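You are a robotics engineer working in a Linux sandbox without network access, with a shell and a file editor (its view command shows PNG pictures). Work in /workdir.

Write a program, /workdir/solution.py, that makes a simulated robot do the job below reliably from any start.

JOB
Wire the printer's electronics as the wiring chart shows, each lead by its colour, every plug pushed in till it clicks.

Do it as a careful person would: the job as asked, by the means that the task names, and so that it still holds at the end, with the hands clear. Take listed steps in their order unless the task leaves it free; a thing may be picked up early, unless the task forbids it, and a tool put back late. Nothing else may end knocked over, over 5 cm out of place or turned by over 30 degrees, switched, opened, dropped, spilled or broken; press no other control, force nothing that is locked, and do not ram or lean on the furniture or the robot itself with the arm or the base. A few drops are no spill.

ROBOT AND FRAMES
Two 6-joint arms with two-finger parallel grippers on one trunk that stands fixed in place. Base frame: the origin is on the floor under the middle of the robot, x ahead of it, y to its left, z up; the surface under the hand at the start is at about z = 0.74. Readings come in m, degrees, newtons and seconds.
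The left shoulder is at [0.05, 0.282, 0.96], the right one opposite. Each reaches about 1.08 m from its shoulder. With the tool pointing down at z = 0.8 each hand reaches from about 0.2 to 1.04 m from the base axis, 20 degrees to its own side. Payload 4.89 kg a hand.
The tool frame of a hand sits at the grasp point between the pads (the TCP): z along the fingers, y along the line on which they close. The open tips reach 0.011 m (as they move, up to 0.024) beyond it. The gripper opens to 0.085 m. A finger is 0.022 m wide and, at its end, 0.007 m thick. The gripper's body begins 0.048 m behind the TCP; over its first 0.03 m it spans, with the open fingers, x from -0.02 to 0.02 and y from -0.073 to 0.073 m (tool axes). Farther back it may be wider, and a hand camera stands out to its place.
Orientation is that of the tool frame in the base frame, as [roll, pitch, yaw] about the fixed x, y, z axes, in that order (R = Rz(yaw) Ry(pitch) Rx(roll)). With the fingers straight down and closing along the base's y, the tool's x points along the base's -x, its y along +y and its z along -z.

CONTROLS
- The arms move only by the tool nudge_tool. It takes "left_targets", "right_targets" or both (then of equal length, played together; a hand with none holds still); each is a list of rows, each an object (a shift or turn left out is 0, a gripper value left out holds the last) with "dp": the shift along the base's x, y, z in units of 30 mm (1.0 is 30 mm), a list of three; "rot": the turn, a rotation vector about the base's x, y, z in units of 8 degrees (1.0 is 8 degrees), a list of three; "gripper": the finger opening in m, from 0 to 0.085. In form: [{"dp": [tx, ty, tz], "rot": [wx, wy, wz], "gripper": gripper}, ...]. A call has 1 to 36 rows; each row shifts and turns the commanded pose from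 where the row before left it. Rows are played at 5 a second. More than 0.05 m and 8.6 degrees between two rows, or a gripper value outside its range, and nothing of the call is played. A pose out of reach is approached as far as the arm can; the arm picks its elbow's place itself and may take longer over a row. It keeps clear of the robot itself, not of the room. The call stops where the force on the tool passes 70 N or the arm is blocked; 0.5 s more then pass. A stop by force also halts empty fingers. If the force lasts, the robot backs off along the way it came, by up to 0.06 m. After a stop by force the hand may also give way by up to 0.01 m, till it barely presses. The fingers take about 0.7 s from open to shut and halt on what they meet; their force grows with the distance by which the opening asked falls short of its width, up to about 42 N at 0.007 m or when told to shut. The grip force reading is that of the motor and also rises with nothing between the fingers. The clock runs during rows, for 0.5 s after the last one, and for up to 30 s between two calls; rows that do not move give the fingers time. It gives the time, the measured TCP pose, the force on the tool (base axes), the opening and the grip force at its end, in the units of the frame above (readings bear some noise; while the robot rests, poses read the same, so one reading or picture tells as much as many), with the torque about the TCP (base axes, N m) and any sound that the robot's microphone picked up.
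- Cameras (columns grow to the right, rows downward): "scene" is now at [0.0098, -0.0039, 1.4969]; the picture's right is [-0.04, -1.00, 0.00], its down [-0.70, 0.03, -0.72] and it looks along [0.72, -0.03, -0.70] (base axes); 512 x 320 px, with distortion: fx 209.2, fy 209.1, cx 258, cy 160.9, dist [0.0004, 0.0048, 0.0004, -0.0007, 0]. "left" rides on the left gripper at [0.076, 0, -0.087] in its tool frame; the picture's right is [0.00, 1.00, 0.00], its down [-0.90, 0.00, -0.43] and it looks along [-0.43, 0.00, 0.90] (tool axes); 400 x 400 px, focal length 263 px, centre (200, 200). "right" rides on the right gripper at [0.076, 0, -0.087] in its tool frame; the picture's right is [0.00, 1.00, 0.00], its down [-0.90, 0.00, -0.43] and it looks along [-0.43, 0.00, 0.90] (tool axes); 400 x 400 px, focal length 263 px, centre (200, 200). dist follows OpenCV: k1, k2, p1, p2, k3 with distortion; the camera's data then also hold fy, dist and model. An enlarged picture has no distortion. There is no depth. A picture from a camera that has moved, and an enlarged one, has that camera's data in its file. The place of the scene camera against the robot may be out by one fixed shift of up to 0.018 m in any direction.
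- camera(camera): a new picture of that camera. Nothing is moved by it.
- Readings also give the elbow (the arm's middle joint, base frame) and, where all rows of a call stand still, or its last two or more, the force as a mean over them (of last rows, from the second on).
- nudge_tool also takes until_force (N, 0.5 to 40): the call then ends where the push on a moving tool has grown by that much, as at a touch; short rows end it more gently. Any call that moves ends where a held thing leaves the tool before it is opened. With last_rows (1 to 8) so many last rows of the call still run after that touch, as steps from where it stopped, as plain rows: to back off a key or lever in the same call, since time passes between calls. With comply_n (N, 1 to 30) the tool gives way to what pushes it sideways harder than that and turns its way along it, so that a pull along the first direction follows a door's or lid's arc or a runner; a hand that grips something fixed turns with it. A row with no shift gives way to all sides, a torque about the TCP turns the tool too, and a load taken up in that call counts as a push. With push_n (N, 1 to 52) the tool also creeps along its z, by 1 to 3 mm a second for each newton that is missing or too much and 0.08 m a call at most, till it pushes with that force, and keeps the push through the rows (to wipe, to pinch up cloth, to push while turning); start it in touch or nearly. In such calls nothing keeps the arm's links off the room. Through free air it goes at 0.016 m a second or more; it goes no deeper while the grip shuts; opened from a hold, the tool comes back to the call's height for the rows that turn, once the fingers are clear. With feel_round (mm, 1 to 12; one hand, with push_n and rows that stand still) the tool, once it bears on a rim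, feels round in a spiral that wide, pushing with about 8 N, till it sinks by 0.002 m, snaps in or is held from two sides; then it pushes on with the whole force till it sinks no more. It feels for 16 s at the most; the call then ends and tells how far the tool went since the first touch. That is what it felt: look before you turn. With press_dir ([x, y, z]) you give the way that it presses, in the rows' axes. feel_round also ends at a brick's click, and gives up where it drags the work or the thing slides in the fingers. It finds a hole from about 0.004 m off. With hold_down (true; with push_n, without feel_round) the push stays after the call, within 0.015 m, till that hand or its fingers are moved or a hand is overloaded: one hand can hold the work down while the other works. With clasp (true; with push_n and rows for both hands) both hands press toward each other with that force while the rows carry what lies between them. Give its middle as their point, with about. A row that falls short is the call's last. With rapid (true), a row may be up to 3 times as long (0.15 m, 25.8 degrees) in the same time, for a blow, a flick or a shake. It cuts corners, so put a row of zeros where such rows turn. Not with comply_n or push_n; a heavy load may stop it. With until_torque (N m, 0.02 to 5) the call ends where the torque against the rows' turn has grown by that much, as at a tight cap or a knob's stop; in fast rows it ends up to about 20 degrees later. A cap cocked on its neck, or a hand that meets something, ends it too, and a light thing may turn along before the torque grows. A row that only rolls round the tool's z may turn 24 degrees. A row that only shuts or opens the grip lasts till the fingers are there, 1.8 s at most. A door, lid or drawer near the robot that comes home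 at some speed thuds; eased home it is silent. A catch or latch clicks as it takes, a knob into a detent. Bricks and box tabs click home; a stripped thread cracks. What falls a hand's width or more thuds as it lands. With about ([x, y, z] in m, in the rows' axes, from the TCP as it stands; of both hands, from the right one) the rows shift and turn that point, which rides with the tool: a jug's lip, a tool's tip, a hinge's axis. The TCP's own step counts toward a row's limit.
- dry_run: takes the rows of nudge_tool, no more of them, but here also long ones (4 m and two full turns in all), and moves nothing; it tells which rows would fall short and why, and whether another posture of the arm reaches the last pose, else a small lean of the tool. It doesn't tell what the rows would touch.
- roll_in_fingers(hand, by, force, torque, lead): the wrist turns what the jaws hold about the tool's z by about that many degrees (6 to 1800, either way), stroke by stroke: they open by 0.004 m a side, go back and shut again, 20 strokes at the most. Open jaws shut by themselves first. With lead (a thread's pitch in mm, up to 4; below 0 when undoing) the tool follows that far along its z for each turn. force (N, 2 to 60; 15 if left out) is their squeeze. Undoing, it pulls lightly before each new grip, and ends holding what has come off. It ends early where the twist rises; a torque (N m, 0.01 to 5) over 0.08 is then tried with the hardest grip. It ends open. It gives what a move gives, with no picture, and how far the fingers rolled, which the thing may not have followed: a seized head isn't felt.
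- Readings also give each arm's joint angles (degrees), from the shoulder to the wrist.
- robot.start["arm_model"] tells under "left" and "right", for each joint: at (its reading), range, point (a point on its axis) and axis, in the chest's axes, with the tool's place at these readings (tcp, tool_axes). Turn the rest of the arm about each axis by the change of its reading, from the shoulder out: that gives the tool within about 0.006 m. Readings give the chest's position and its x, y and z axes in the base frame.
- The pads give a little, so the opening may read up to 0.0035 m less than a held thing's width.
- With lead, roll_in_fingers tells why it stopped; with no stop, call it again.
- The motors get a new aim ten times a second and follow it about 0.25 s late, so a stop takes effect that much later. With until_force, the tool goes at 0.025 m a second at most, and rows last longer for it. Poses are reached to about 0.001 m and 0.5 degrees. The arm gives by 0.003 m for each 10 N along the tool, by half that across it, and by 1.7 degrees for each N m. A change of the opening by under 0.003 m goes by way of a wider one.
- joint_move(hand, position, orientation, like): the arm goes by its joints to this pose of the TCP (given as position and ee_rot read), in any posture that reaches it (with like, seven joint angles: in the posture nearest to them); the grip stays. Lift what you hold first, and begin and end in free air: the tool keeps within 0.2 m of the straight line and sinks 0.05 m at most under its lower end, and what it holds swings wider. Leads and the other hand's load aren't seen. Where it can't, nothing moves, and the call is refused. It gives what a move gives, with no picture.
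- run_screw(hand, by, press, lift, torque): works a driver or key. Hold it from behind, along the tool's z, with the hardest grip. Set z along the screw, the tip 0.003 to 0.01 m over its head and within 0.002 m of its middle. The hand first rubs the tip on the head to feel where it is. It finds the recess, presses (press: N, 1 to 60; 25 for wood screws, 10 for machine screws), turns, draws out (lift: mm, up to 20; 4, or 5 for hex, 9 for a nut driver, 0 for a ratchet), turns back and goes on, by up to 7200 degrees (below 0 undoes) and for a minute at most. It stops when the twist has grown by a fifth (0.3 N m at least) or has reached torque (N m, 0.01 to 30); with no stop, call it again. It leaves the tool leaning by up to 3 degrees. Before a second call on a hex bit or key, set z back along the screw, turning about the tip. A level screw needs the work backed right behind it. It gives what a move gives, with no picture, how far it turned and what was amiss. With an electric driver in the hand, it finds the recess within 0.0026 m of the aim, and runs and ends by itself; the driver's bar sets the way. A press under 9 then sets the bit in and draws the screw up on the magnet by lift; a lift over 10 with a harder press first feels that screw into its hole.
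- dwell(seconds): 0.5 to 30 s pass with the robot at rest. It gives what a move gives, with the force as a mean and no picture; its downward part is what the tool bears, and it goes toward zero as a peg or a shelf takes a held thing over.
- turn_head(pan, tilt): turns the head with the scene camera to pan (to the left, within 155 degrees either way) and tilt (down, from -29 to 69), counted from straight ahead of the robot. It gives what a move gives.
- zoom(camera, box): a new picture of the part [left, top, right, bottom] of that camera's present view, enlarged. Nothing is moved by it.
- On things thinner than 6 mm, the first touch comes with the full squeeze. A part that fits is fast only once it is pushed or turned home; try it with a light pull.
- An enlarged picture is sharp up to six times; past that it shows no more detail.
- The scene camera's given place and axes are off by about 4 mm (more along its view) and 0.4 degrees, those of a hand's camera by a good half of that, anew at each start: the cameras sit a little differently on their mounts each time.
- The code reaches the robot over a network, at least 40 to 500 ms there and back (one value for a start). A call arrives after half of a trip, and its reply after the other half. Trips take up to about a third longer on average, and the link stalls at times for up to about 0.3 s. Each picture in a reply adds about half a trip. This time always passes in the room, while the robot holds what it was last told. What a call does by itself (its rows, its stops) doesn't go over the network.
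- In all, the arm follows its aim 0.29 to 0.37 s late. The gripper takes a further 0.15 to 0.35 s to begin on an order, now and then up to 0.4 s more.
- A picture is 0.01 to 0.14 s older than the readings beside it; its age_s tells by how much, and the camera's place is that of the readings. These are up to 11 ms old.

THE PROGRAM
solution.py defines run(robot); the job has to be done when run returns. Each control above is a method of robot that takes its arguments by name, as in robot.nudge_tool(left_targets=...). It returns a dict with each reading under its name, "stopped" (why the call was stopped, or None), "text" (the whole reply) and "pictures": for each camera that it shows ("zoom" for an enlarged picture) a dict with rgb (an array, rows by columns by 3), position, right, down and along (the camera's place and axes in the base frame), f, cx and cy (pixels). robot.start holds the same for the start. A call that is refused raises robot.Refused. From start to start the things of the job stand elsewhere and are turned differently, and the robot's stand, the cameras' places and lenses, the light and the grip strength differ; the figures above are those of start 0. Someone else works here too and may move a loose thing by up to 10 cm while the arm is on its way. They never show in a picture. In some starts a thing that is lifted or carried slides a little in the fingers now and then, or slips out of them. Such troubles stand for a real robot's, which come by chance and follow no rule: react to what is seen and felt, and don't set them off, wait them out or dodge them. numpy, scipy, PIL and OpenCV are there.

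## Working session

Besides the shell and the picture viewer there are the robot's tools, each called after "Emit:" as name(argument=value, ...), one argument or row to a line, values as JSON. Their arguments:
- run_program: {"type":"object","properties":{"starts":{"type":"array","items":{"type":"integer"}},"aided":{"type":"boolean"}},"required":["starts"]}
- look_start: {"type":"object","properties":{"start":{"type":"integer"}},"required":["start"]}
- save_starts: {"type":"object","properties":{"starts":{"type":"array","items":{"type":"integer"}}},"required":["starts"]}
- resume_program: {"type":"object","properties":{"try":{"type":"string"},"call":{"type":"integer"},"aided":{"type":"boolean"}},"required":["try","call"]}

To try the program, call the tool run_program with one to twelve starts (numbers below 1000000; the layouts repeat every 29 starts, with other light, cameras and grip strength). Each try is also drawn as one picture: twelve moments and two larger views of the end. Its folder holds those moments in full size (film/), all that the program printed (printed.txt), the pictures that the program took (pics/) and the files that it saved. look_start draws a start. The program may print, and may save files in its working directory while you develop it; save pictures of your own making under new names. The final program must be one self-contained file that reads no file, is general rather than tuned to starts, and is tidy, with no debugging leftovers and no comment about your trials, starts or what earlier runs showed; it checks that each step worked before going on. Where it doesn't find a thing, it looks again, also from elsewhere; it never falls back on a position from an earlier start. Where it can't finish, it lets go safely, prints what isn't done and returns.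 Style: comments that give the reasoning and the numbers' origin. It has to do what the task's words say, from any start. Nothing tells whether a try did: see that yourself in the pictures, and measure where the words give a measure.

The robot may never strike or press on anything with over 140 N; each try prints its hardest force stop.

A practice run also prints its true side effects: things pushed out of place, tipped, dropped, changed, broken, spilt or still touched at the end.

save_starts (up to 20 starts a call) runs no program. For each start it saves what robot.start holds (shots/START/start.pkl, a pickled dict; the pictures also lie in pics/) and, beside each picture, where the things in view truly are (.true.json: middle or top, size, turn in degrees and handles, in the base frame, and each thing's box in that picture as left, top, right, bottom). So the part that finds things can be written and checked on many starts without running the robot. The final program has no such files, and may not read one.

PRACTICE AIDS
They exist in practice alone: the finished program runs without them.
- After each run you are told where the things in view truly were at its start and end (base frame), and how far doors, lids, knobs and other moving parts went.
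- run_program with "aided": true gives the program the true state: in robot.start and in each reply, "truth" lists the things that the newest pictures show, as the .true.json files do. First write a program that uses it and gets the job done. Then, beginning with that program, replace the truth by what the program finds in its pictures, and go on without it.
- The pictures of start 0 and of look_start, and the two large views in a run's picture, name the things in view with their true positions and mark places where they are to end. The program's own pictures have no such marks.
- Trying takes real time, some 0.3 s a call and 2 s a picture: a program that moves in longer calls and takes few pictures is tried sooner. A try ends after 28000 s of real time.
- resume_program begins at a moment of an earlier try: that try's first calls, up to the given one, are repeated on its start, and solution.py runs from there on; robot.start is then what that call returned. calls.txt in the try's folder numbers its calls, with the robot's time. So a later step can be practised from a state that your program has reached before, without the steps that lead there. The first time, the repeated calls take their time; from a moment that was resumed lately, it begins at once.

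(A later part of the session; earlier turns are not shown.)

Emit:
run_program(
  starts=[20,21,22,23,24,25,26,27,28,5003],
  aided=false,
)

```text
start 20: the program ran to its end; ended at 783 s after 291 calls; force stops 0; side effects: none; picture: runs/031_start20/film.png
truly, at the start (base frame, m): red lead middle [0.825, -0.322, 0.743]; red plug middle [0.771, -0.221, 0.746], turned 18.0 degrees; red plug middle [0.809, -0.209, 0.746], turned 18.0 degrees; green lead middle [0.651, 0.048, 0.743]; green plug middle [0.663, -0.071, 0.746], turned -168.0 degrees; green plug middle [0.696, -0.051, 0.746], turned -168.0 degrees; blue lead middle [0.751, 0.001, 0.743]; blue plug middle [0.793, -0.1, 0.746], turned -146.0 degrees; blue plug middle [0.832, -0.087, 0.746], turned -143.0 degrees; yellow lead middle [0.579, 0.122, 0.743]; yellow plug middle [0.584, 0.006, 0.746], turned -168.0 degrees; yellow plug middle [0.623, 0.015, 0.746], turned -166.0 degrees; black lead middle [0.64, -0.375, 0.743]; black plug middle [0.696, -0.274, 0.746], turned -39.0 degrees; black plug middle [0.727, -0.3, 0.746], turned -39.0 degrees
truly, at the end (base frame, m): red lead middle [0.763, 0.009, 0.768]; red plug middle [0.862, -0.07, 0.784], turned -90.0 degrees; red plug middle [0.862, 0.1, 0.784], turned -90.0 degrees; green lead middle [0.794, 0.101, 0.759]; green plug middle [0.862, 0.23, 0.784], turned -90.0 degrees; green plug middle [0.862, -0.03, 0.784], turned -90.0 degrees; blue lead middle [0.755, -0.197, 0.758]; blue plug middle [0.862, -0.24, 0.784], turned -90.0 degrees; blue plug middle [0.862, -0.15, 0.784], turned -90.0 degrees; yellow lead middle [0.772, -0.219, 0.768]; yellow plug middle [0.864, -0.11, 0.784], turned -90.0 degrees; yellow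 plug middle [0.864, -0.325, 0.784], turned -90.0 degrees; black lead middle [0.772, 0.09, 0.761]; black plug middle [0.863, 0.01, 0.784], turned -90.0 degrees; black plug middle [0.862, 0.165, 0.783], turned -90.0 degrees
The insert step of the green lead failed (slid).
All ten plugs have clicked in.

start 21: the program ran to its end; ended at 771 s after 299 calls; force stops 0; side effects: none; picture: runs/031_start21/film.png
truly, at the start (base frame, m): red lead middle [0.646, -0.044, 0.743]; red plug middle [0.656, 0.07, 0.746], turned -15.0 degrees; red plug middle [0.695, 0.06, 0.746], turned -15.0 degrees; green lead middle [0.532, 0.18, 0.743]; green plug middle [0.531, 0.065, 0.746], turned -170.0 degrees; green plug middle [0.571, 0.071, 0.746], turned -170.0 degrees; blue lead middle [0.75, 0.329, 0.743]; blue plug middle [0.724, 0.22, 0.746], turned 171.0 degrees; blue plug middle [0.764, 0.214, 0.746], turned 171.0 degrees; yellow lead middle [0.538, 0.337, 0.743]; yellow plug middle [0.484, 0.232, 0.746], turned 163.0 degrees; yellow plug middle [0.526, 0.223, 0.746], turned 162.0 degrees; black lead middle [0.535, -0.122, 0.743]; black plug middle [0.508, -0.01, 0.746], turned 3.0 degrees; black plug middle [0.548, -0.008, 0.746], turned 3.0 degrees
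truly, at the end (base frame, m): red lead middle [0.661, 0.162, 0.77]; red plug middle [0.762, 0.08, 0.784], turned -90.0 degrees; red plug middle [0.762, 0.25, 0.784], turned -90.0 degrees; green lead middle [0.673, 0.246, 0.771]; green plug middle [0.762, 0.38, 0.784], turned -90.0 degrees; green plug middle [0.762, 0.12, 0.784], turned -90.0 degrees; blue lead middle [0.653, -0.047, 0.761]; blue plug middle [0.762, -0.09, 0.784], turned -90.0 degrees; blue plug middle [0.762, 0.0, 0.784], turned -90.0 degrees; yellow lead middle [0.696, -0.071, 0.768]; yellow plug middle [0.763, -0.175, 0.784], turned -90.0 degrees; yellow plug middle [0.764, 0.04, 0.784], turned -90.0 degrees; black lead middle [0.667, 0.227, 0.768]; black plug middle [0.763, 0.16, 0.784], turned -89.0 degrees; black plug middle [0.763, 0.315, 0.784], turned -90.0 degrees
All ten plugs have clicked in.

start 22: the program ran to its end; ended at 703 s after 292 calls; force stops 0; side effects: none; picture: runs/031_start22/film.png
truly, at the start (base frame, m): red lead middle [0.741, -0.132, 0.743]; red plug middle [0.687, -0.041, 0.746], turned 39.0 degrees; red plug middle [0.718, -0.016, 0.746], turned 39.0 degrees; green lead middle [0.575, 0.109, 0.743]; green plug middle [0.54, 0.001, 0.746], turned -149.0 degrees; green plug middle [0.575, 0.021, 0.746], turned -149.0 degrees; blue lead middle [0.67, 0.172, 0.743]; blue plug middle [0.685, 0.058, 0.746], turned -162.0 degrees; blue plug middle [0.724, 0.07, 0.746], turned -162.0 degrees; yellow lead middle [0.516, 0.195, 0.743]; yellow plug middle [0.507, 0.079, 0.746], turned -174.0 degrees; yellow plug middle [0.547, 0.083, 0.746], turned -174.0 degrees; black lead middle [0.671, -0.217, 0.743]; black plug middle [0.642, -0.105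, 0.746], turned 4.0 degrees; black plug middle [0.682, -0.102, 0.746], turned 4.0 degrees
truly, at the end (base frame, m): red lead middle [0.664, 0.072, 0.759]; red plug middle [0.762, 0.15, 0.784], turned -90.0 degrees; red plug middle [0.762, -0.02, 0.784], turned 90.0 degrees; green lead middle [0.712, 0.174, 0.762]; green plug middle [0.762, 0.28, 0.784], turned -90.0 degrees; green plug middle [0.762, 0.02, 0.784], turned -90.0 degrees; blue lead middle [0.655, -0.152, 0.766]; blue plug middle [0.762, -0.1, 0.784], turned -90.0 degrees; blue plug middle [0.762, -0.19, 0.784], turned -90.0 degrees; yellow lead middle [0.675, -0.167, 0.761]; yellow plug middle [0.764, -0.06, 0.784], turned -90.0 degrees; yellow plug middle [0.763, -0.275, 0.784], turned -90.0 degrees; black lead middle [0.657, 0.136, 0.761]; black plug middle [0.763, 0.215, 0.784], turned -90.0 degrees; black plug middle [0.763, 0.06, 0.784], turned -90.0 degrees
The insert step of the red lead failed (out of reach).
All ten plugs have clicked in.

start 23: the program ran to its end; ended at 668 s after 269 calls; force stops 0; side effects: none; picture: runs/031_start23/film.png
truly, at the start (base frame, m): red lead middle [0.842, -0.08, 0.743]; red plug middle [0.791, 0.015, 0.746], turned 33.0 degrees; red plug middle [0.825, 0.037, 0.746], turned 33.0 degrees; green lead middle [0.735, 0.19, 0.743]; green plug middle [0.799, 0.103, 0.746], turned -148.0 degrees; green plug middle [0.832, 0.125, 0.746], turned -148.0 degrees; blue lead middle [0.852, 0.326, 0.743]; blue plug middle [0.828, 0.218, 0.746], turned 169.0 degrees; blue plug middle [0.867, 0.21, 0.746], turned 170.0 degrees; yellow lead middle [0.724, 0.377, 0.743]; yellow plug middle [0.707, 0.263, 0.746], turned -178.0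 degrees; yellow plug middle [0.747, 0.264, 0.746], turned -178.0 degrees; black lead middle [0.598, -0.083, 0.743]; black plug middle [0.646, 0.022, 0.746], turned -35.0 degrees; black plug middle [0.679, -0.001, 0.746], turned -35.0 degrees
truly, at the end (base frame, m): red lead middle [0.778, 0.237, 0.764]; red plug middle [0.862, 0.13, 0.783], turned -90.0 degrees; red plug middle [0.862, 0.3, 0.784], turned -90.0 degrees; green lead middle [0.781, 0.293, 0.761]; green plug middle [0.862, 0.17, 0.783], turned -90.0 degrees; blue lead middle [0.852, 0.326, 0.743]; blue plug middle [0.828, 0.218, 0.746], turned 169.0 degrees; blue plug middle [0.867, 0.21, 0.746], turned 170.0 degrees; yellow lead middle [0.766, -0.016, 0.761]; yellow plug middle [0.864, -0.125, 0.784], turned -90.0 degrees; yellow plug middle [0.864, 0.09, 0.784], turned -90.0 degrees; black lead middle [0.773, 0.289, 0.759]; black plug middle [0.863, 0.21, 0.784], turned -90.0 degrees; black plug middle [0.862, 0.365, 0.783], turned -90.0 degrees
Not done: blue lead to Z, blue lead to Z MOTOR.

start 24: the program ran to its end; ended at 708 s after 269 calls; force stops 0; side effects: none; picture: runs/031_start24/film.png
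truly, at the start (base frame, m): red lead middle [0.742, -0.166, 0.743]; red plug middle [0.737, -0.05, 0.746], turned -10.0 degrees; red plug middle [0.777, -0.057, 0.746], turned -10.0 degrees; green lead middle [0.691, 0.042, 0.743]; green plug middle [0.65, -0.065, 0.746], turned 169.0 degrees; green plug middle [0.689, -0.073, 0.746], turned 169.0 degrees; blue lead middle [0.785, 0.17, 0.743]; blue plug middle [0.854, 0.079, 0.746], turned -153.0 degrees; yellow lead middle [0.653, 0.186, 0.743]; yellow plug middle [0.6, 0.083, 0.746], turned 163.0 degrees; yellow plug middle [0.638, 0.071, 0.746], turned 163.0 degrees; black lead middle [0.68, -0.293, 0.743]; black plug middle [0.673, -0.177, 0.746], turned -7.0 degrees; black plug middle [0.713, -0.182, 0.746], turned -7.0 degrees
truly, at the end (base frame, m): red lead middle [0.763, 0.068, 0.772]; red plug middle [0.862, -0.02, 0.784], turned -90.0 degrees; red plug middle [0.862, 0.15, 0.784], turned -90.0 degrees; green lead middle [0.794, 0.149, 0.758]; green plug middle [0.862, 0.28, 0.784], turned -90.0 degrees; green plug middle [0.862, 0.02, 0.784], turned -90.0 degrees; blue lead middle [0.756, -0.135, 0.764]; blue plug middle [0.862, -0.1, 0.784], turned -90.0 degrees; blue plug middle [0.862, -0.19, 0.784], turned -90.0 degrees; yellow lead middle [0.765, -0.164, 0.77]; yellow plug middle [0.864, -0.06, 0.784], turned -90.0 degrees; yellow plug middle [0.863, -0.275, 0.784], turned -90.0 degrees; black lead middle [0.771, 0.13, 0.765]; black plug middle [0.863, 0.215, 0.784], turned -90.0 degrees; black plug middle [0.863, 0.06, 0.784], turned -90.0 degrees
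All ten plugs have clicked in.

start 25: the program ran to its end; ended at 621 s after 257 calls; force stops 0; side effects: none; picture: runs/031_start25/film.png
truly, at the start (base frame, m): red lead middle [0.748, -0.193, 0.743]; red plug middle [0.715, -0.086, 0.746], turned 13.0 degrees; red plug middle [0.754, -0.077, 0.746], turned 13.0 degrees; green lead middle [0.554, 0.157, 0.743]; green plug middle [0.513, 0.049, 0.746], turned 172.0 degrees; green plug middle [0.553, 0.043, 0.746], turned 172.0 degrees; blue lead middle [0.69, 0.344, 0.743]; blue plug middle [0.719, 0.233, 0.746], turned -155.0 degrees; blue plug middle [0.755, 0.25, 0.746], turned -155.0 degrees; yellow lead middle [0.548, 0.381, 0.743]; yellow plug middle [0.553, 0.265, 0.746], turned -167.0 degrees; yellow plug middle [0.592, 0.274, 0.746], turned -167.0 degrees; black lead middle [0.52, -0.188, 0.743]; black plug middle [0.561, -0.08, 0.746], turned -31.0 degrees; black plug middle [0.596, -0.101, 0.746], turned -31.0 degrees
truly, at the end (base frame, m): red lead middle [0.659, 0.17, 0.761]; red plug middle [0.762, 0.25, 0.784], turned -90.0 degrees; red plug middle [0.762, 0.08, 0.784], turned -90.0 degrees; green lead middle [0.676, 0.252, 0.76]; green plug middle [0.762, 0.12, 0.784], turned -90.0 degrees; green plug middle [0.762, 0.38, 0.784], turned -90.0 degrees; blue lead middle [0.655, -0.046, 0.758]; blue plug middle [0.762, -0.09, 0.784], turned -90.0 degrees; blue plug middle [0.762, 0.0, 0.784], turned -90.0 degrees; yellow lead middle [0.673, -0.067, 0.763]; yellow plug middle [0.764, 0.04, 0.784], turned -90.0 degrees; yellow plug middle [0.763, -0.175, 0.784], turned -90.0 degrees; black lead middle [0.676, 0.235, 0.765]; black plug middle [0.763, 0.315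, 0.784], turned -90.0 degrees; black plug middle [0.763, 0.16, 0.784], turned -90.0 degrees
All ten plugs have clicked in.

start 26: the program ran to its end; ended at 770 s after 299 calls; force stops 0; side effects: none; picture: runs/031_start26/film.png
truly, at the start (base frame, m): red lead middle [0.799, -0.333, 0.743]; red plug middle [0.759, -0.234, 0.746], turned 28.0 degrees; red plug middle [0.795, -0.215, 0.746], turned 28.0 degrees; green lead middle [0.664, 0.007, 0.743]; green plug middle [0.625, -0.098, 0.746], turned 164.0 degrees; green plug middle [0.663, -0.109, 0.746], turned 164.0 degrees; blue lead middle [0.696, 0.157, 0.743]; blue plug middle [0.706, 0.04, 0.746], turned -144.0 degrees; blue plug middle [0.738, 0.063, 0.746], turned -144.0 degrees; yellow lead middle [0.667, 0.264, 0.743]; yellow plug middle [0.598, 0.17, 0.746], turned 154.0 degrees; yellow plug middle [0.634, 0.152, 0.746], turned 154.0 degrees; black lead middle [0.646, -0.305, 0.743]; black plug middle [0.575, -0.215, 0.746], turned 28.0 degrees; black plug middle [0.61, -0.196, 0.746], turned 28.0 degrees
truly, at the end (base frame, m): red lead middle [0.719, 0.033, 0.763]; red plug middle [0.812, -0.07, 0.784], turned -90.0 degrees; red plug middle [0.812, 0.1, 0.784], turned -90.0 degrees; green lead middle [0.725, 0.098, 0.761]; green plug middle [0.812, -0.03, 0.784], turned -90.0 degrees; green plug middle [0.812, 0.23, 0.784], turned -90.0 degrees; blue lead middle [0.708, -0.172, 0.761]; blue plug middle [0.812, -0.24, 0.784], turned -90.0 degrees; blue plug middle [0.812, -0.15, 0.784], turned -90.0 degrees; yellow lead middle [0.727, -0.22, 0.758]; yellow plug middle [0.814, -0.11, 0.784], turned -90.0 degrees; yellow plug middle [0.813, -0.325, 0.784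], turned -90.0 degrees; black lead middle [0.707, 0.087, 0.762]; black plug middle [0.813, 0.165, 0.784], turned -90.0 degrees; black plug middle [0.813, 0.01, 0.784], turned -90.0 degrees
The insert step of the yellow lead failed (on its side).
All ten plugs have clicked in.

start 27: the program ran to its end; ended at 905 s after 399 calls; force stops 0; side effects: none; picture: runs/031_start27/film.png
truly, at the start (base frame, m): red lead middle [0.782, -0.006, 0.743]; red plug middle [0.764, 0.107, 0.746], turned -1.0 degrees; red plug middle [0.804, 0.107, 0.746], turned -1.0 degrees; green lead middle [0.671, 0.159, 0.743]; green plug middle [0.663, 0.044, 0.746], turned -175.0 degrees; green plug middle [0.702, 0.048, 0.746], turned -175.0 degrees; blue lead middle [0.838, 0.333, 0.743]; blue plug middle [0.791, 0.235, 0.746], turned 153.0 degrees; blue plug middle [0.827, 0.217, 0.746], turned 153.0 degrees; yellow lead middle [0.76, 0.381, 0.743]; yellow plug middle [0.691, 0.287, 0.746], turned 154.0 degrees; yellow plug middle [0.727, 0.269, 0.746], turned 154.0 degrees; black lead middle [0.723, -0.215, 0.743]; black plug middle [0.656, -0.121, 0.746], turned 25.0 degrees; black plug middle [0.692, -0.104, 0.746], turned 25.0 degrees
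truly, at the end (base frame, m): red lead middle [0.758, 0.212, 0.765]; red plug middle [0.862, 0.3, 0.784], turned -90.0 degrees; red plug middle [0.862, 0.13, 0.784], turned -90.0 degrees; green lead middle [0.772, 0.299, 0.769]; green plug middle [0.862, 0.17, 0.783], turned -91.0 degrees; green plug middle [0.862, 0.43, 0.783], turned -90.0 degrees; blue lead middle [0.756, -0.012, 0.759]; blue plug middle [0.862, -0.04, 0.784], turned -90.0 degrees; blue plug middle [0.862, 0.05, 0.784], turned -90.0 degrees; yellow lead middle [0.771, -0.019, 0.766]; yellow plug middle [0.864, 0.09, 0.784], turned -90.0 degrees; yellow plug middle [0.864, -0.125, 0.784], turned -90.0 degrees; black lead middle [0.759, 0.299, 0.765]; black plug middle [0.863, 0.21, 0.784], turned -90.0 degrees; black plug middle [0.863, 0.365, 0.784], turned -90.0 degrees
The insert step of the red lead failed (slid).
The insert step of the red lead failed (on its side).
The insert step of the red lead failed (on its side).
The insert step of the red lead failed (on its side).
The insert step of the red lead failed (on its side).
The insert step of the red lead failed (on its side).
The insert step of the red lead failed (on its side).
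All ten plugs have clicked in.

start 28: the program ran to its end; ended at 692 s after 260 calls; force stops 0; side effects: none; picture: runs/031_start28/film.png
truly, at the start (base frame, m): red lead middle [0.781, -0.138, 0.743]; red plug middle [0.739, -0.031, 0.746], turned 11.0 degrees; red plug middle [0.779, -0.023, 0.746], turned 11.0 degrees; green lead middle [0.591, 0.158, 0.743]; green plug middle [0.646, 0.057, 0.746], turned -142.0 degrees; green plug middle [0.677, 0.082, 0.746], turned -142.0 degrees; blue lead middle [0.784, 0.212, 0.743]; blue plug middle [0.769, 0.099, 0.746], turned -178.0 degrees; blue plug middle [0.809, 0.1, 0.746], turned -178.0 degrees; yellow lead middle [0.632, 0.382, 0.743]; yellow plug middle [0.591, 0.274, 0.746], turned 169.0 degrees; yellow plug middle [0.63, 0.266, 0.746], turned 169.0 degrees; black lead middle [0.599, -0.225, 0.743]; black plug middle [0.614, -0.11, 0.746], turned -17.0 degrees; black plug middle [0.652, -0.122, 0.746], turned -17.0 degrees
truly, at the end (base frame, m): red lead middle [0.711, 0.219, 0.771]; red plug middle [0.812, 0.13, 0.784], turned -90.0 degrees; red plug middle [0.812, 0.3, 0.784], turned -90.0 degrees; green lead middle [0.741, 0.3, 0.759]; green plug middle [0.812, 0.43, 0.784], turned -90.0 degrees; green plug middle [0.812, 0.17, 0.784], turned -90.0 degrees; blue lead middle [0.704, 0.001, 0.761]; blue plug middle [0.812, -0.04, 0.784], turned -90.0 degrees; blue plug middle [0.812, 0.05, 0.784], turned -90.0 degrees; yellow lead middle [0.715, -0.019, 0.761]; yellow plug middle [0.813, -0.125, 0.785], turned -90.0 degrees; yellow plug middle [0.814, 0.09, 0.784], turned -90.0 degrees; black lead middle [0.707, 0.287, 0.761]; black plug middle [0.813, 0.365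, 0.783], turned -90.0 degrees; black plug middle [0.813, 0.21, 0.784], turned -90.0 degrees
All ten plugs have clicked in.

start 5003: the program ran to its end; ended at 709 s after 282 calls; force stops 0; side effects: none; picture: runs/031_start5003/film.png
truly, at the start (base frame, m): red lead middle [0.647, -0.263, 0.743]; red plug middle [0.674, -0.151, 0.746], turned -24.0 degrees; red plug middle [0.71, -0.168, 0.746], turned -24.0 degrees; green lead middle [0.601, 0.058, 0.743]; green plug middle [0.591, -0.041, 0.746], turned 175.0 degrees; green plug middle [0.631, -0.045, 0.746], turned 175.0 degrees; blue lead middle [0.731, 0.19, 0.743]; blue plug middle [0.721, 0.076, 0.746], turned -175.0 degrees; blue plug middle [0.761, 0.08, 0.746], turned -175.0 degrees; yellow lead middle [0.604, 0.261, 0.743]; yellow plug middle [0.563, 0.152, 0.746], turned 170.0 degrees; yellow plug middle [0.603, 0.145, 0.746], turned 170.0 degrees; black lead middle [0.531, -0.276, 0.743]; black plug middle [0.587, -0.175, 0.746], turned -39.0 degrees; black plug middle [0.618, -0.2, 0.746], turned -39.0 degrees
truly, at the end (base frame, m): red lead middle [0.663, 0.015, 0.773]; red plug middle [0.762, -0.07, 0.784], turned -90.0 degrees; red plug middle [0.762, 0.1, 0.784], turned -90.0 degrees; green lead middle [0.672, 0.099, 0.777]; green plug middle [0.762, -0.03, 0.784], turned -90.0 degrees; green plug middle [0.762, 0.23, 0.784], turned -90.0 degrees; blue lead middle [0.653, -0.203, 0.763]; blue plug middle [0.762, -0.24, 0.784], turned -90.0 degrees; blue plug middle [0.762, -0.15, 0.784], turned -90.0 degrees; yellow lead middle [0.681, -0.216, 0.765]; yellow plug middle [0.763, -0.11, 0.784], turned -90.0 degrees; yellow plug middle [0.763, -0.325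, 0.784], turned -90.0 degrees; black lead middle [0.678, 0.075, 0.762]; black plug middle [0.763, 0.165, 0.784], turned -90.0 degrees; black plug middle [0.763, 0.01, 0.784], turned -90.0 degrees
All ten plugs have clicked in.
```

```bash
cd /workdir; ls runs | tail -15; md5sum solution.py dev/old6/solution.py; wc -l solution.py dev/p*.py; ls runs/031_start23 runs/031_start23/pics | head -40; cat runs/031_start23/printed.txt
```

```text
029_start106
029_start97
029_start98
029_start99
030_start124
031_start20
031_start21
031_start22
031_start23
031_start24
031_start25
031_start26
031_start27
031_start28
031_start5003
e525ece015747dd102fda92dd1f6fca6  solution.py
e525ece015747dd102fda92dd1f6fca6  dev/old6/solution.py
  1657 solution.py
   333 dev/p1_base.py
   159 dev/p2_board.py
   354 dev/p3_leads.py
   464 dev/p4_plan.py
   392 dev/p5_act.py
  3359 total
runs/031_start23:
calls.txt
film
film.png
pics
printed.txt
solution.py

runs/031_start23/pics:
000_left.json
000_left.png
000_right.json
000_right.png
000_scene.json
000_scene.png
004_zoom.json
004_zoom.png
005_zoom.json
005_zoom.png
006_zoom.json
006_zoom.png
008_zoom.json
008_zoom.png
011_zoom.json
011_zoom.png
013_zoom.json
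013_zoom.png
016_zoom.json
016_zoom.png
020_zoom.json
020_zoom.png
022_zoom.json
022_zoom.png
025_zoom.json
025_zoom.png
027_zoom.json
027_zoom.png
030_zoom.json
030_zoom.png
031_zoom.json
Not done: blue lead to Z, blue lead to Z MOTOR.
```

View /workdir/runs/031_start23/film.png

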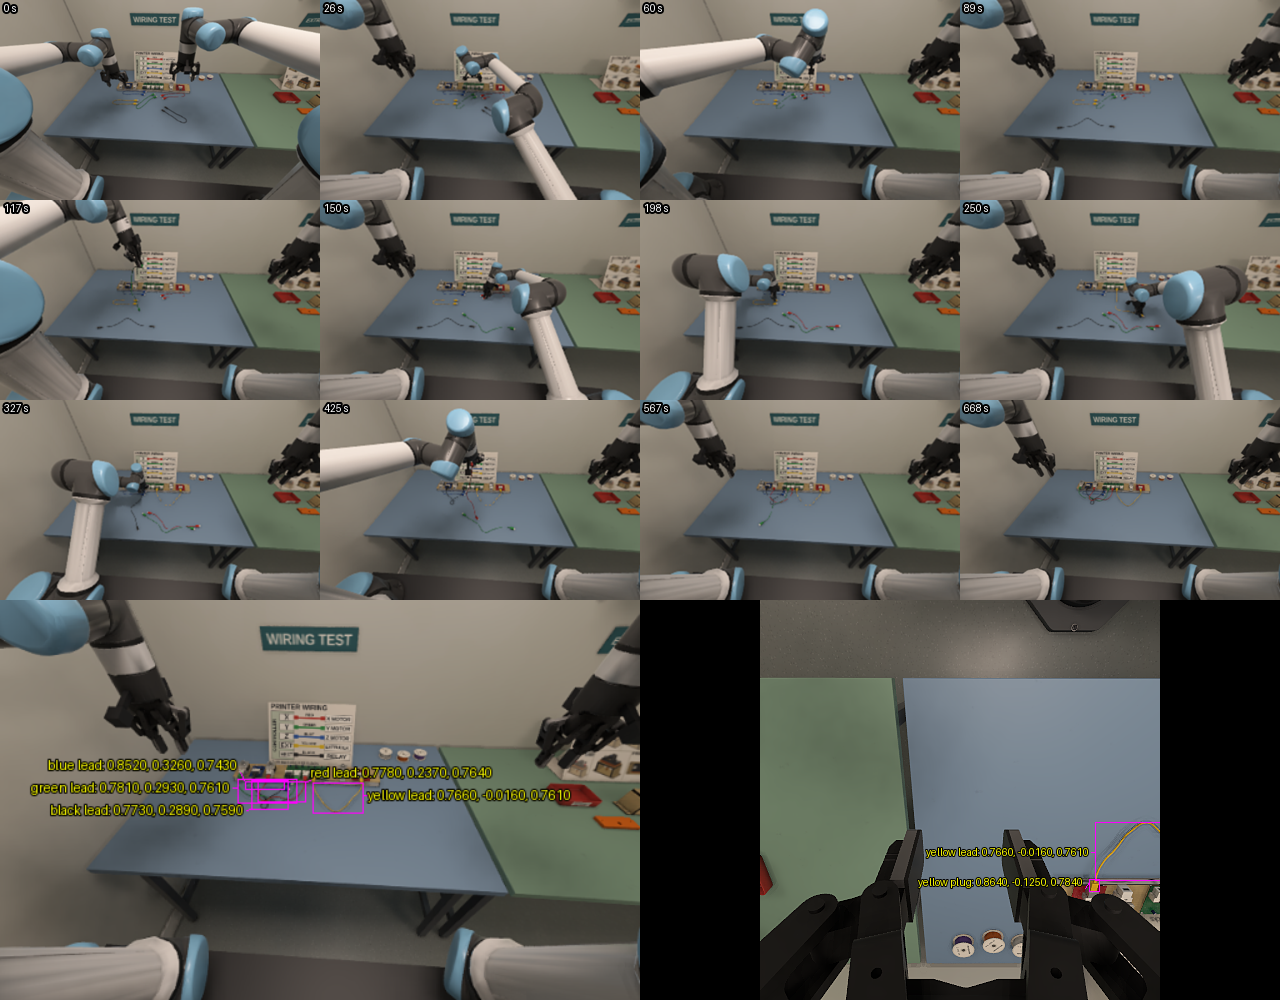

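```bash
cd /workdir; cat dev/head.txt; cat dev/p1_base.py
```

```text
"""Wires the printer's electronics as the chart shows.

The robot finds the board, calibrates its three cameras on the sockets' mouths and reads the colour of
each lead from the chart.  Then it goes round a loop: survey the table, choose one step, carry it out
and check it.  A step plugs in one end of a lead, or frees a plug that can't be taken as it lies.  A plug
counts as in once it is heard to click and is seen in its socket; a step that fails is planned anew from
fresh pictures.  Lengths are in metres and angles in degrees.
"""
from dataclasses import dataclass
from functools import cache

import cv2
import numpy as np
from scipy import ndimage
from scipy.optimize import least_squares
from scipy.spatial.transform import Rotation
import pickle, time  #DBG
np.set_printoptions(precision=4, suppress=True, linewidth=200)  #DBG
LOG = None  #DBG
def log(*a):  #DBG
    global LOG  #DBG
    if LOG is None: LOG = open("log.txt", "w")  #DBG
    print(*a, file=LOG); LOG.flush()  #DBG
def keep(name, obj):  #DBG
    pickle.dump(obj, open(name + ".pkl", "wb"))  #DBG

TABLE = 0.74  # The table top's height, as the task gives it.
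HANDS = ("left", "right")
CAMERAS = ("scene", *HANDS)
SIDE = {"left": 1, "right": -1}
OTHER = {"left": "right", "right": "left"}
UP = np.array([0.0, 0.0, 1.0])

# The board's frame: origin in the mouth of the controller's middle socket, x into the
# sockets, y to the left.  Its dimensions were triangulated with the hand cameras.
MOUTH_HEIGHT = 0.044
SOCKET_Y = {"Y MOTOR": 0.300, "RELAY": 0.235, "X MOTOR": 0.170, "HEAT": 0.080, "Y": 0.040,
            "X": 0.0, "EXT": -0.040, "Z": -0.080, "Z MOTOR": -0.170, "EXTRUDER": -0.255}
WHITE_SOCKETS = ("Y MOTOR", "X MOTOR", "Y", "X", "Z", "Z MOTOR")
# The chart's rows from the top; which colour of lead joins each pair is read from it.
CHART_ROWS = (("X", "X MOTOR"), ("Y", "Y MOTOR"), ("Z", "Z MOTOR"), ("EXT", "EXTRUDER"), ("HEAT", "RELAY"))
COLOURS = ("red", "green", "blue", "yellow", "black")


# ---------------------------------------------------------------- geometry

def frame(yaw, pitch=0.0, roll=0.0):
    """Axes that point along yaw, nose up by pitch, rolled about their own x."""
    turns = np.radians([yaw, pitch, roll])
    (cy, cp, cr), (sy, sp, sr) = np.cos(turns), np.sin(turns)
    level = np.array([[cy * cp, -sy, -cy * sp], [sy * cp, cy, -sy * sp], [sp, 0, cp]])
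    return level @ np.array([[1, 0, 0], [0, cr, -sr], [0, sr, cr]])


def angles(axes):
    """The yaw, pitch and roll from which frame() builds these axes."""
    return np.degrees([np.arctan2(axes[1, 0], axes[0, 0]), np.arcsin(np.clip(axes[2, 0], -1, 1)),
                       np.arctan2(axes[2, 1], axes[2, 2])])


def heading(direction):
    return np.degrees(np.arctan2(direction[1], direction[0]))


def wrap(degrees):
    return (degrees + 180.0) % 360.0 - 180.0


class Pose:
    """A place and axes in the base frame; a * b is the pose b given in a's axes."""

    def __init__(self, place, axes=None):
        self.place = np.array(place, float)
        self.axes = np.eye(3) if axes is None else axes

    def __mul__(self, other):
        return Pose(self.at(other.place), self.axes @ other.axes)

    def inverse(self):
        return Pose(-self.place @ self.axes, self.axes.T)

    def at(self, points):
        return self.place + np.asarray(points, float) @ self.axes.T

    def local(self, points):
        return (np.asarray(points, float) - self.place) @ self.axes

    def shifted(self, by):
        return Pose(self.place + by, self.axes)

    @property
    def yaw(self):
        return angles(self.axes)[0]
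    def __repr__(self):  #DBG
        return "[%.4f %.4f %.4f | %.1f %.1f %.1f]" % (*self.place, *angles(self.axes))  #DBG


# A hand's Pose has x forward (away from its camera), z up the fingers and y on the closing
# line, so that frame(0) is "fingers down, camera towards the robot".
TOOL_AXES = np.diag([-1.0, 1.0, -1.0])


# ---------------------------------------------------------------- pictures

class View:
    """A picture with its camera's pose (x right, y down, z along the view)."""

    def __init__(self, picture):
        self.rgb = picture["rgb"]
        self.given = Pose(picture["position"],
                          np.array([picture["right"], picture["down"], picture["along"]]).T)
        self.pose = self.given
        self.f = picture["f"]
        self.free_rows = len(self.rgb)  # Rows above the camera's own fingers.
        # The given centre counts from the pixels' corner, OpenCV from their middle.
        self.centre = np.array([picture["cx"], picture["cy"]]) - 0.5

    def correct(self, error):
        """Applies a camera's mounting error: a shift (m) and a turn (rad) in its own axes."""
        self.pose = self.given * Pose(error[:3], Rotation.from_rotvec(error[3:]).as_matrix())
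        return self

    def project(self, points):
        q = self.pose.local(points)
        return self.centre + self.f * q[..., :2] / np.maximum(q[..., 2:], 1e-3)

    def shows(self, points, margin=0):
        uv = self.project(points)
        return np.all((uv >= margin) & (uv < np.array(self.rgb.shape[1::-1]) - 1 - margin), -1)

    def box_round(self, points):
        """The zoom box that holds these points, at most six times enlarged."""
        size = np.array(self.rgb.shape[1::-1], float)
        uv = np.clip(self.project(points), 0, size)
        half = size / 2 * np.clip((np.ptp(uv, axis=0) / size).max(), 1 / 6, 1)
        middle = np.clip((uv.min(0) + uv.max(0)) / 2, half, size - half)
        return [int(round(v)) for v in (*(middle - half), *(middle + half))]

    def flatten(self, origin, column_step, row_step, size, image=None):
        """The picture laid on a plane: pixel (c, r) shows origin + c * column_step + r * row_step."""
        lens = np.array([[self.f, 0, self.centre[0]], [0, self.f, self.centre[1]], [0, 0, 1]])
        plane = np.array([column_step, row_step, origin - self.pose.place]).T
        return cv2.warpPerspective(self.rgb if image is None else image,
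                                   lens @ self.pose.axes.T @ plane, size,
                                   flags=cv2.INTER_LINEAR | cv2.WARP_INVERSE_MAP)


def tint(rgb):
    """Log red/green, log blue/green and log brightness: light and colour cast only add to these."""
    logs = np.log(np.asarray(rgb, np.float32) + 4)
    return np.stack([logs[..., 0] - logs[..., 1], logs[..., 2] - logs[..., 1], logs.mean(-1)], -1)


def box_corners(low, high):
    return np.array([[x, y, z] for x in (low[0], high[0]) for y in (low[1], high[1])
                     for z in (low[2], high[2])])


# ---------------------------------------------------------------- the robot

# From the hand's TCP: its camera, and its fingertips at openings up to 0.03 m.
CAMERA_PLACE = np.array([-0.0757, 0.0, 0.0870])
FINGERTIP = 0.0242
# Where each arm's upright first axis stands, from robot.start["arm_model"].
FIRST_JOINT = {hand: np.array([0.06, 0.42 * SIDE[hand], 0.96]) for hand in HANDS}
REST = {"dp": [0, 0, 0]}


def arm_posture(hand, pose):
    """How far the arm is stretched (1 = straight), the last joint's angle and the forearm's end.

    The lengths are those of robot.start["arm_model"]."""
    wrist = pose.at([0, 0, 0.142]) - FIRST_JOINT[hand]
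    bearing = np.arctan2(wrist[1], wrist[0]) + SIDE[hand] * np.arcsin(
        min(1.0, 0.134 / np.hypot(wrist[0], wrist[1])))
    across = np.array([-np.sin(bearing), np.cos(bearing), 0])
    link = np.cross(across, pose.axes[:, 2])
    link /= np.linalg.norm(link)
    span = wrist + 0.1 * (pose.axes[:, 2] - link)
    span -= (span @ across) * across
    last_joint = np.degrees(np.arctan2(-link @ pose.axes[:, 1], link @ pose.axes[:, 0]))
    return np.linalg.norm(span) / 0.817, last_joint, FIRST_JOINT[hand] + span


def way_between(hand, begin, goal, step):
    """Poses on the straight line to the goal, at most step (m) and 8 degrees apart."""
    first = angles(begin.axes)
    change = wrap(angles(goal.axes) - first)
    # The last joint ends at 175 degrees either way, so it may have to go the long way round.
    joint_change = arm_posture(hand, goal)[1] - arm_posture(hand, begin)[1]
    change[0] += 360 * round((joint_change - change[0]) / 360)
    shift = goal.place - begin.place
    turn = np.hypot(abs(change[0]) + abs(change[2]) / 2, np.hypot(change[1], change[2]))
    count = max(1, int(np.ceil(max(np.linalg.norm(shift) / step, turn / 8))))
    return [Pose(begin.place + shift * part, frame(*(first + change * part)))
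            for part in np.arange(1, count + 1) / count]


def row_between(begin, goal, gain=1.0):
    """The row for nudge_tool, whose units are 30 mm and 8 degrees; gain is the part of the way it goes."""
    turn = Rotation.from_matrix(goal.axes @ begin.axes.T).as_rotvec(degrees=True)
    return {"dp": list(gain * (goal.place - begin.place) / 0.03), "rot": list(gain * turn / 8)}


class Robot:
    """The robot's controls in terms of poses, with the latest readings."""

    # Out of the scene camera's view and the other arm's way; a wall stands on the left.
    HOME = {"left": Pose([0.46, 0.36, 1.2]), "right": Pose([0.46, -0.46, 1.2])}

    def __init__(self, robot):
        self.robot = robot
        self.readings = dict(robot.start)
        self.sounds = []
        self.wall = np.inf
        self.errors = {camera: np.zeros(6) for camera in CAMERAS}
        self.whole = {camera: View(p) for camera, p in robot.start["pictures"].items()}
        self.mounts = {hand: Pose(CAMERA_PLACE, self.pose(hand).axes.T @ self.whole[hand].given.axes)
                       for hand in HANDS}
        self.offsets = {hand: [self.whole[hand].given.place - self.pose(hand).at(CAMERA_PLACE)]
                        for hand in HANDS}
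        self.count = 0  #DBG

    def pose(self, hand):
        tool = Rotation.from_euler("xyz", self.readings[hand + "_ee_rot"], degrees=True)
        return Pose(self.readings[hand + "_position"], tool.as_matrix() @ TOOL_AXES)

    def opening(self, hand):
        return self.readings[hand + "_opening"]

    def force(self, hand):  #DBG
        return np.array(self.readings[hand + "_wrist_force"])  #DBG
    def reaches(self, hand, pose):
        """Whether an arm gets to a pose, clear of the table, the wall and the other hand at its home."""
        stretch, last_joint, forearm = arm_posture(hand, pose)
        arm = np.concatenate([np.linspace(FIRST_JOINT[hand], forearm, 8), pose.at([[0, 0, 0], [0, 0, 0.24]])])
        apart = np.linalg.norm((arm - self.HOME[OTHER[hand]].place)[:, :2], axis=1).min()
        return (0.35 < stretch < 0.98 and abs(last_joint) < 170 and apart > 0.2
                and forearm[1] < self.wall - 0.07 and forearm[2] > TABLE + 0.1)

    def note(self, reply):
        """Keeps a reply's readings and sounds."""
        self.count += 1  #DBG
        self.readings.update(reply)
        self.sounds += [line[6:].strip() for line in reply["text"].splitlines() if line.startswith("heard:")]
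        return reply

    def heard(self, sound):
        """Whether the microphone has picked up this sound since it was last asked about."""
        found = any(sound in line for line in self.sounds)
        self.sounds = [line for line in self.sounds if sound not in line]
        return found

    def play(self, hand, rows, **options):
        """Plays rows, 36 to a call.  Returns why it stopped early, or None."""
        for first in range(0, len(rows), 36):
            try:
                reply = self.note(self.robot.nudge_tool(**{hand + "_targets": rows[first:first + 36]}, **options))
            except self.robot.Refused as refusal:
                log("   REFUSED", refusal)  #DBG
                return str(refusal)
            log("   #%d t=%.1f" % (self.count, reply["t"]), hand, len(rows), self.pose(hand), "F", self.force(hand), "open", self.opening(hand), options or "", [l[:150] for l in reply["text"].split("\n") if not l.startswith(("left_", "right_", "t:", "chest", "head", "left j", "right j"))] or "")  #DBG
            if reply["stopped"]:
                return reply["stopped"]
        return None

    def move(self, hand, *goals, step=0.045, opening=None, **options):
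        """Moves through the goal poses on straight lines.  Returns whether it got there."""
        poses = [self.pose(hand)]
        for goal in goals:
            poses += way_between(hand, poses[-1], goal, step)
        rows = [row_between(a, b) for a, b in zip(poses, poses[1:])]
        if opening is not None:
            rows[0]["gripper"] = opening
        # The row of rest lets the arm, which follows 0.35 s late, stand still before a picture.
        stopped = self.play(hand, rows + [REST], **options)
        return not stopped and np.linalg.norm(goals[-1].place - self.pose(hand).place) < 0.008

    def settle(self, hand, goal, axes=np.eye(3), tolerance=0.0005):
        """Works off what is left of the way to the goal along the given axes (rows).

        The arm follows in steps of about 1 mm, so the later corrections are damped."""
        for gain in (1.0, 0.7, 0.6, 0.6, 0.5):
            now = self.pose(hand)
            turn = Rotation.from_matrix(goal.axes @ now.axes.T).magnitude()
            if np.abs(axes @ (goal.place - now.place)).max() < tolerance and turn < np.radians(0.7):
                break
            self.play(hand, [row_between(now, goal, gain)])

    def grip(self, hand, opening):
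        """Sets the fingers and waits for them; they may take 0.75 s to begin."""
        self.play(hand, [{"gripper": opening}, REST, REST])
        return self.opening(hand)

    def dwell(self, seconds):
        self.note(self.robot.dwell(seconds=seconds))

    def picture(self, camera, points, tag=""):
        """An enlarged picture of the part of the camera's view that holds these points."""
        whole = self.whole[camera]
        if camera != "scene":
            whole.given = self.pose(camera) * self.mounts[camera]
        box = whole.correct(self.errors[camera]).box_round(points)
        reply = self.note(self.robot.zoom(camera=camera, box=box))
        view = View(reply["pictures"]["zoom"])
        if camera != "scene":
            # A hand camera's given place lies a steady millimetre or so off the tool's reading.
            self.offsets[camera].append(view.given.place - whole.given.place)
            view.given = view.given.shifted(-np.median(self.offsets[camera], 0))
            finger = self.pose(camera).at([-0.012, 0, -FINGERTIP - 0.001])
            view.free_rows = max(0, int(view.correct(self.errors[camera]).project(finger)[1]))
        log("   #%d picture" % self.count, camera, tag, box, list(reply) if self.count < 5 else "")  #DBG
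        keep("v%04d_%s" % (self.count, tag), dict(picture={**reply["pictures"]["zoom"], "position": view.given.place}, free_rows=view.free_rows, camera=camera, error=self.errors[camera], tool=None if camera == "scene" else (self.pose(camera).place, self.pose(camera).axes), truth=reply.get("truth")))  #DBG
        return view.correct(self.errors[camera])

    def turn_head(self, pan, tilt):
        self.note(self.robot.turn_head(pan=pan, tilt=tilt))
        self.whole["scene"] = View(self.note(self.robot.camera(camera="scene"))["pictures"]["scene"])

    def aim(self, hand, target, yaw, slope, distance, lead=0.0):
        """The hand pose whose camera sees target from that distance, looking down by slope.

        lead turns the fingers away from the target, so that they cover less of its surroundings."""
        camera = self.mounts[hand]
        camera_slope = np.degrees(np.arcsin(-camera.axes[2, 2]))
        axes = frame(yaw, camera_slope - slope + lead)
        return Pose(target - distance * frame(yaw, -slope)[:, 0] - axes @ camera.place, axes)

    def park(self, hand):
        """Lifts the hand clear of the leads and takes it home, the fingers wide so that they take nothing along."""
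        now = self.pose(hand)
        if now.place[2] < TABLE + 0.07:
            self.move(hand, now.shifted(0.035 * UP), step=0.02)
        # An arm at full stretch can't rise straight up; it then draws in first, or goes on from where it got to.
        inward = frame(heading(FIRST_JOINT[hand] - now.place))[:, 0]
        for rise, draw in ((0.16, 0), (0.16, 0.06), (0, 0)):
            now = self.pose(hand)
            if np.linalg.norm(now.place - self.HOME[hand].place) < 0.05:
                break
            clear = now.shifted(UP * max(0, TABLE + rise - now.place[2]) + draw * inward)
            self.move(hand, clear, self.HOME[hand], opening=0.04)
```

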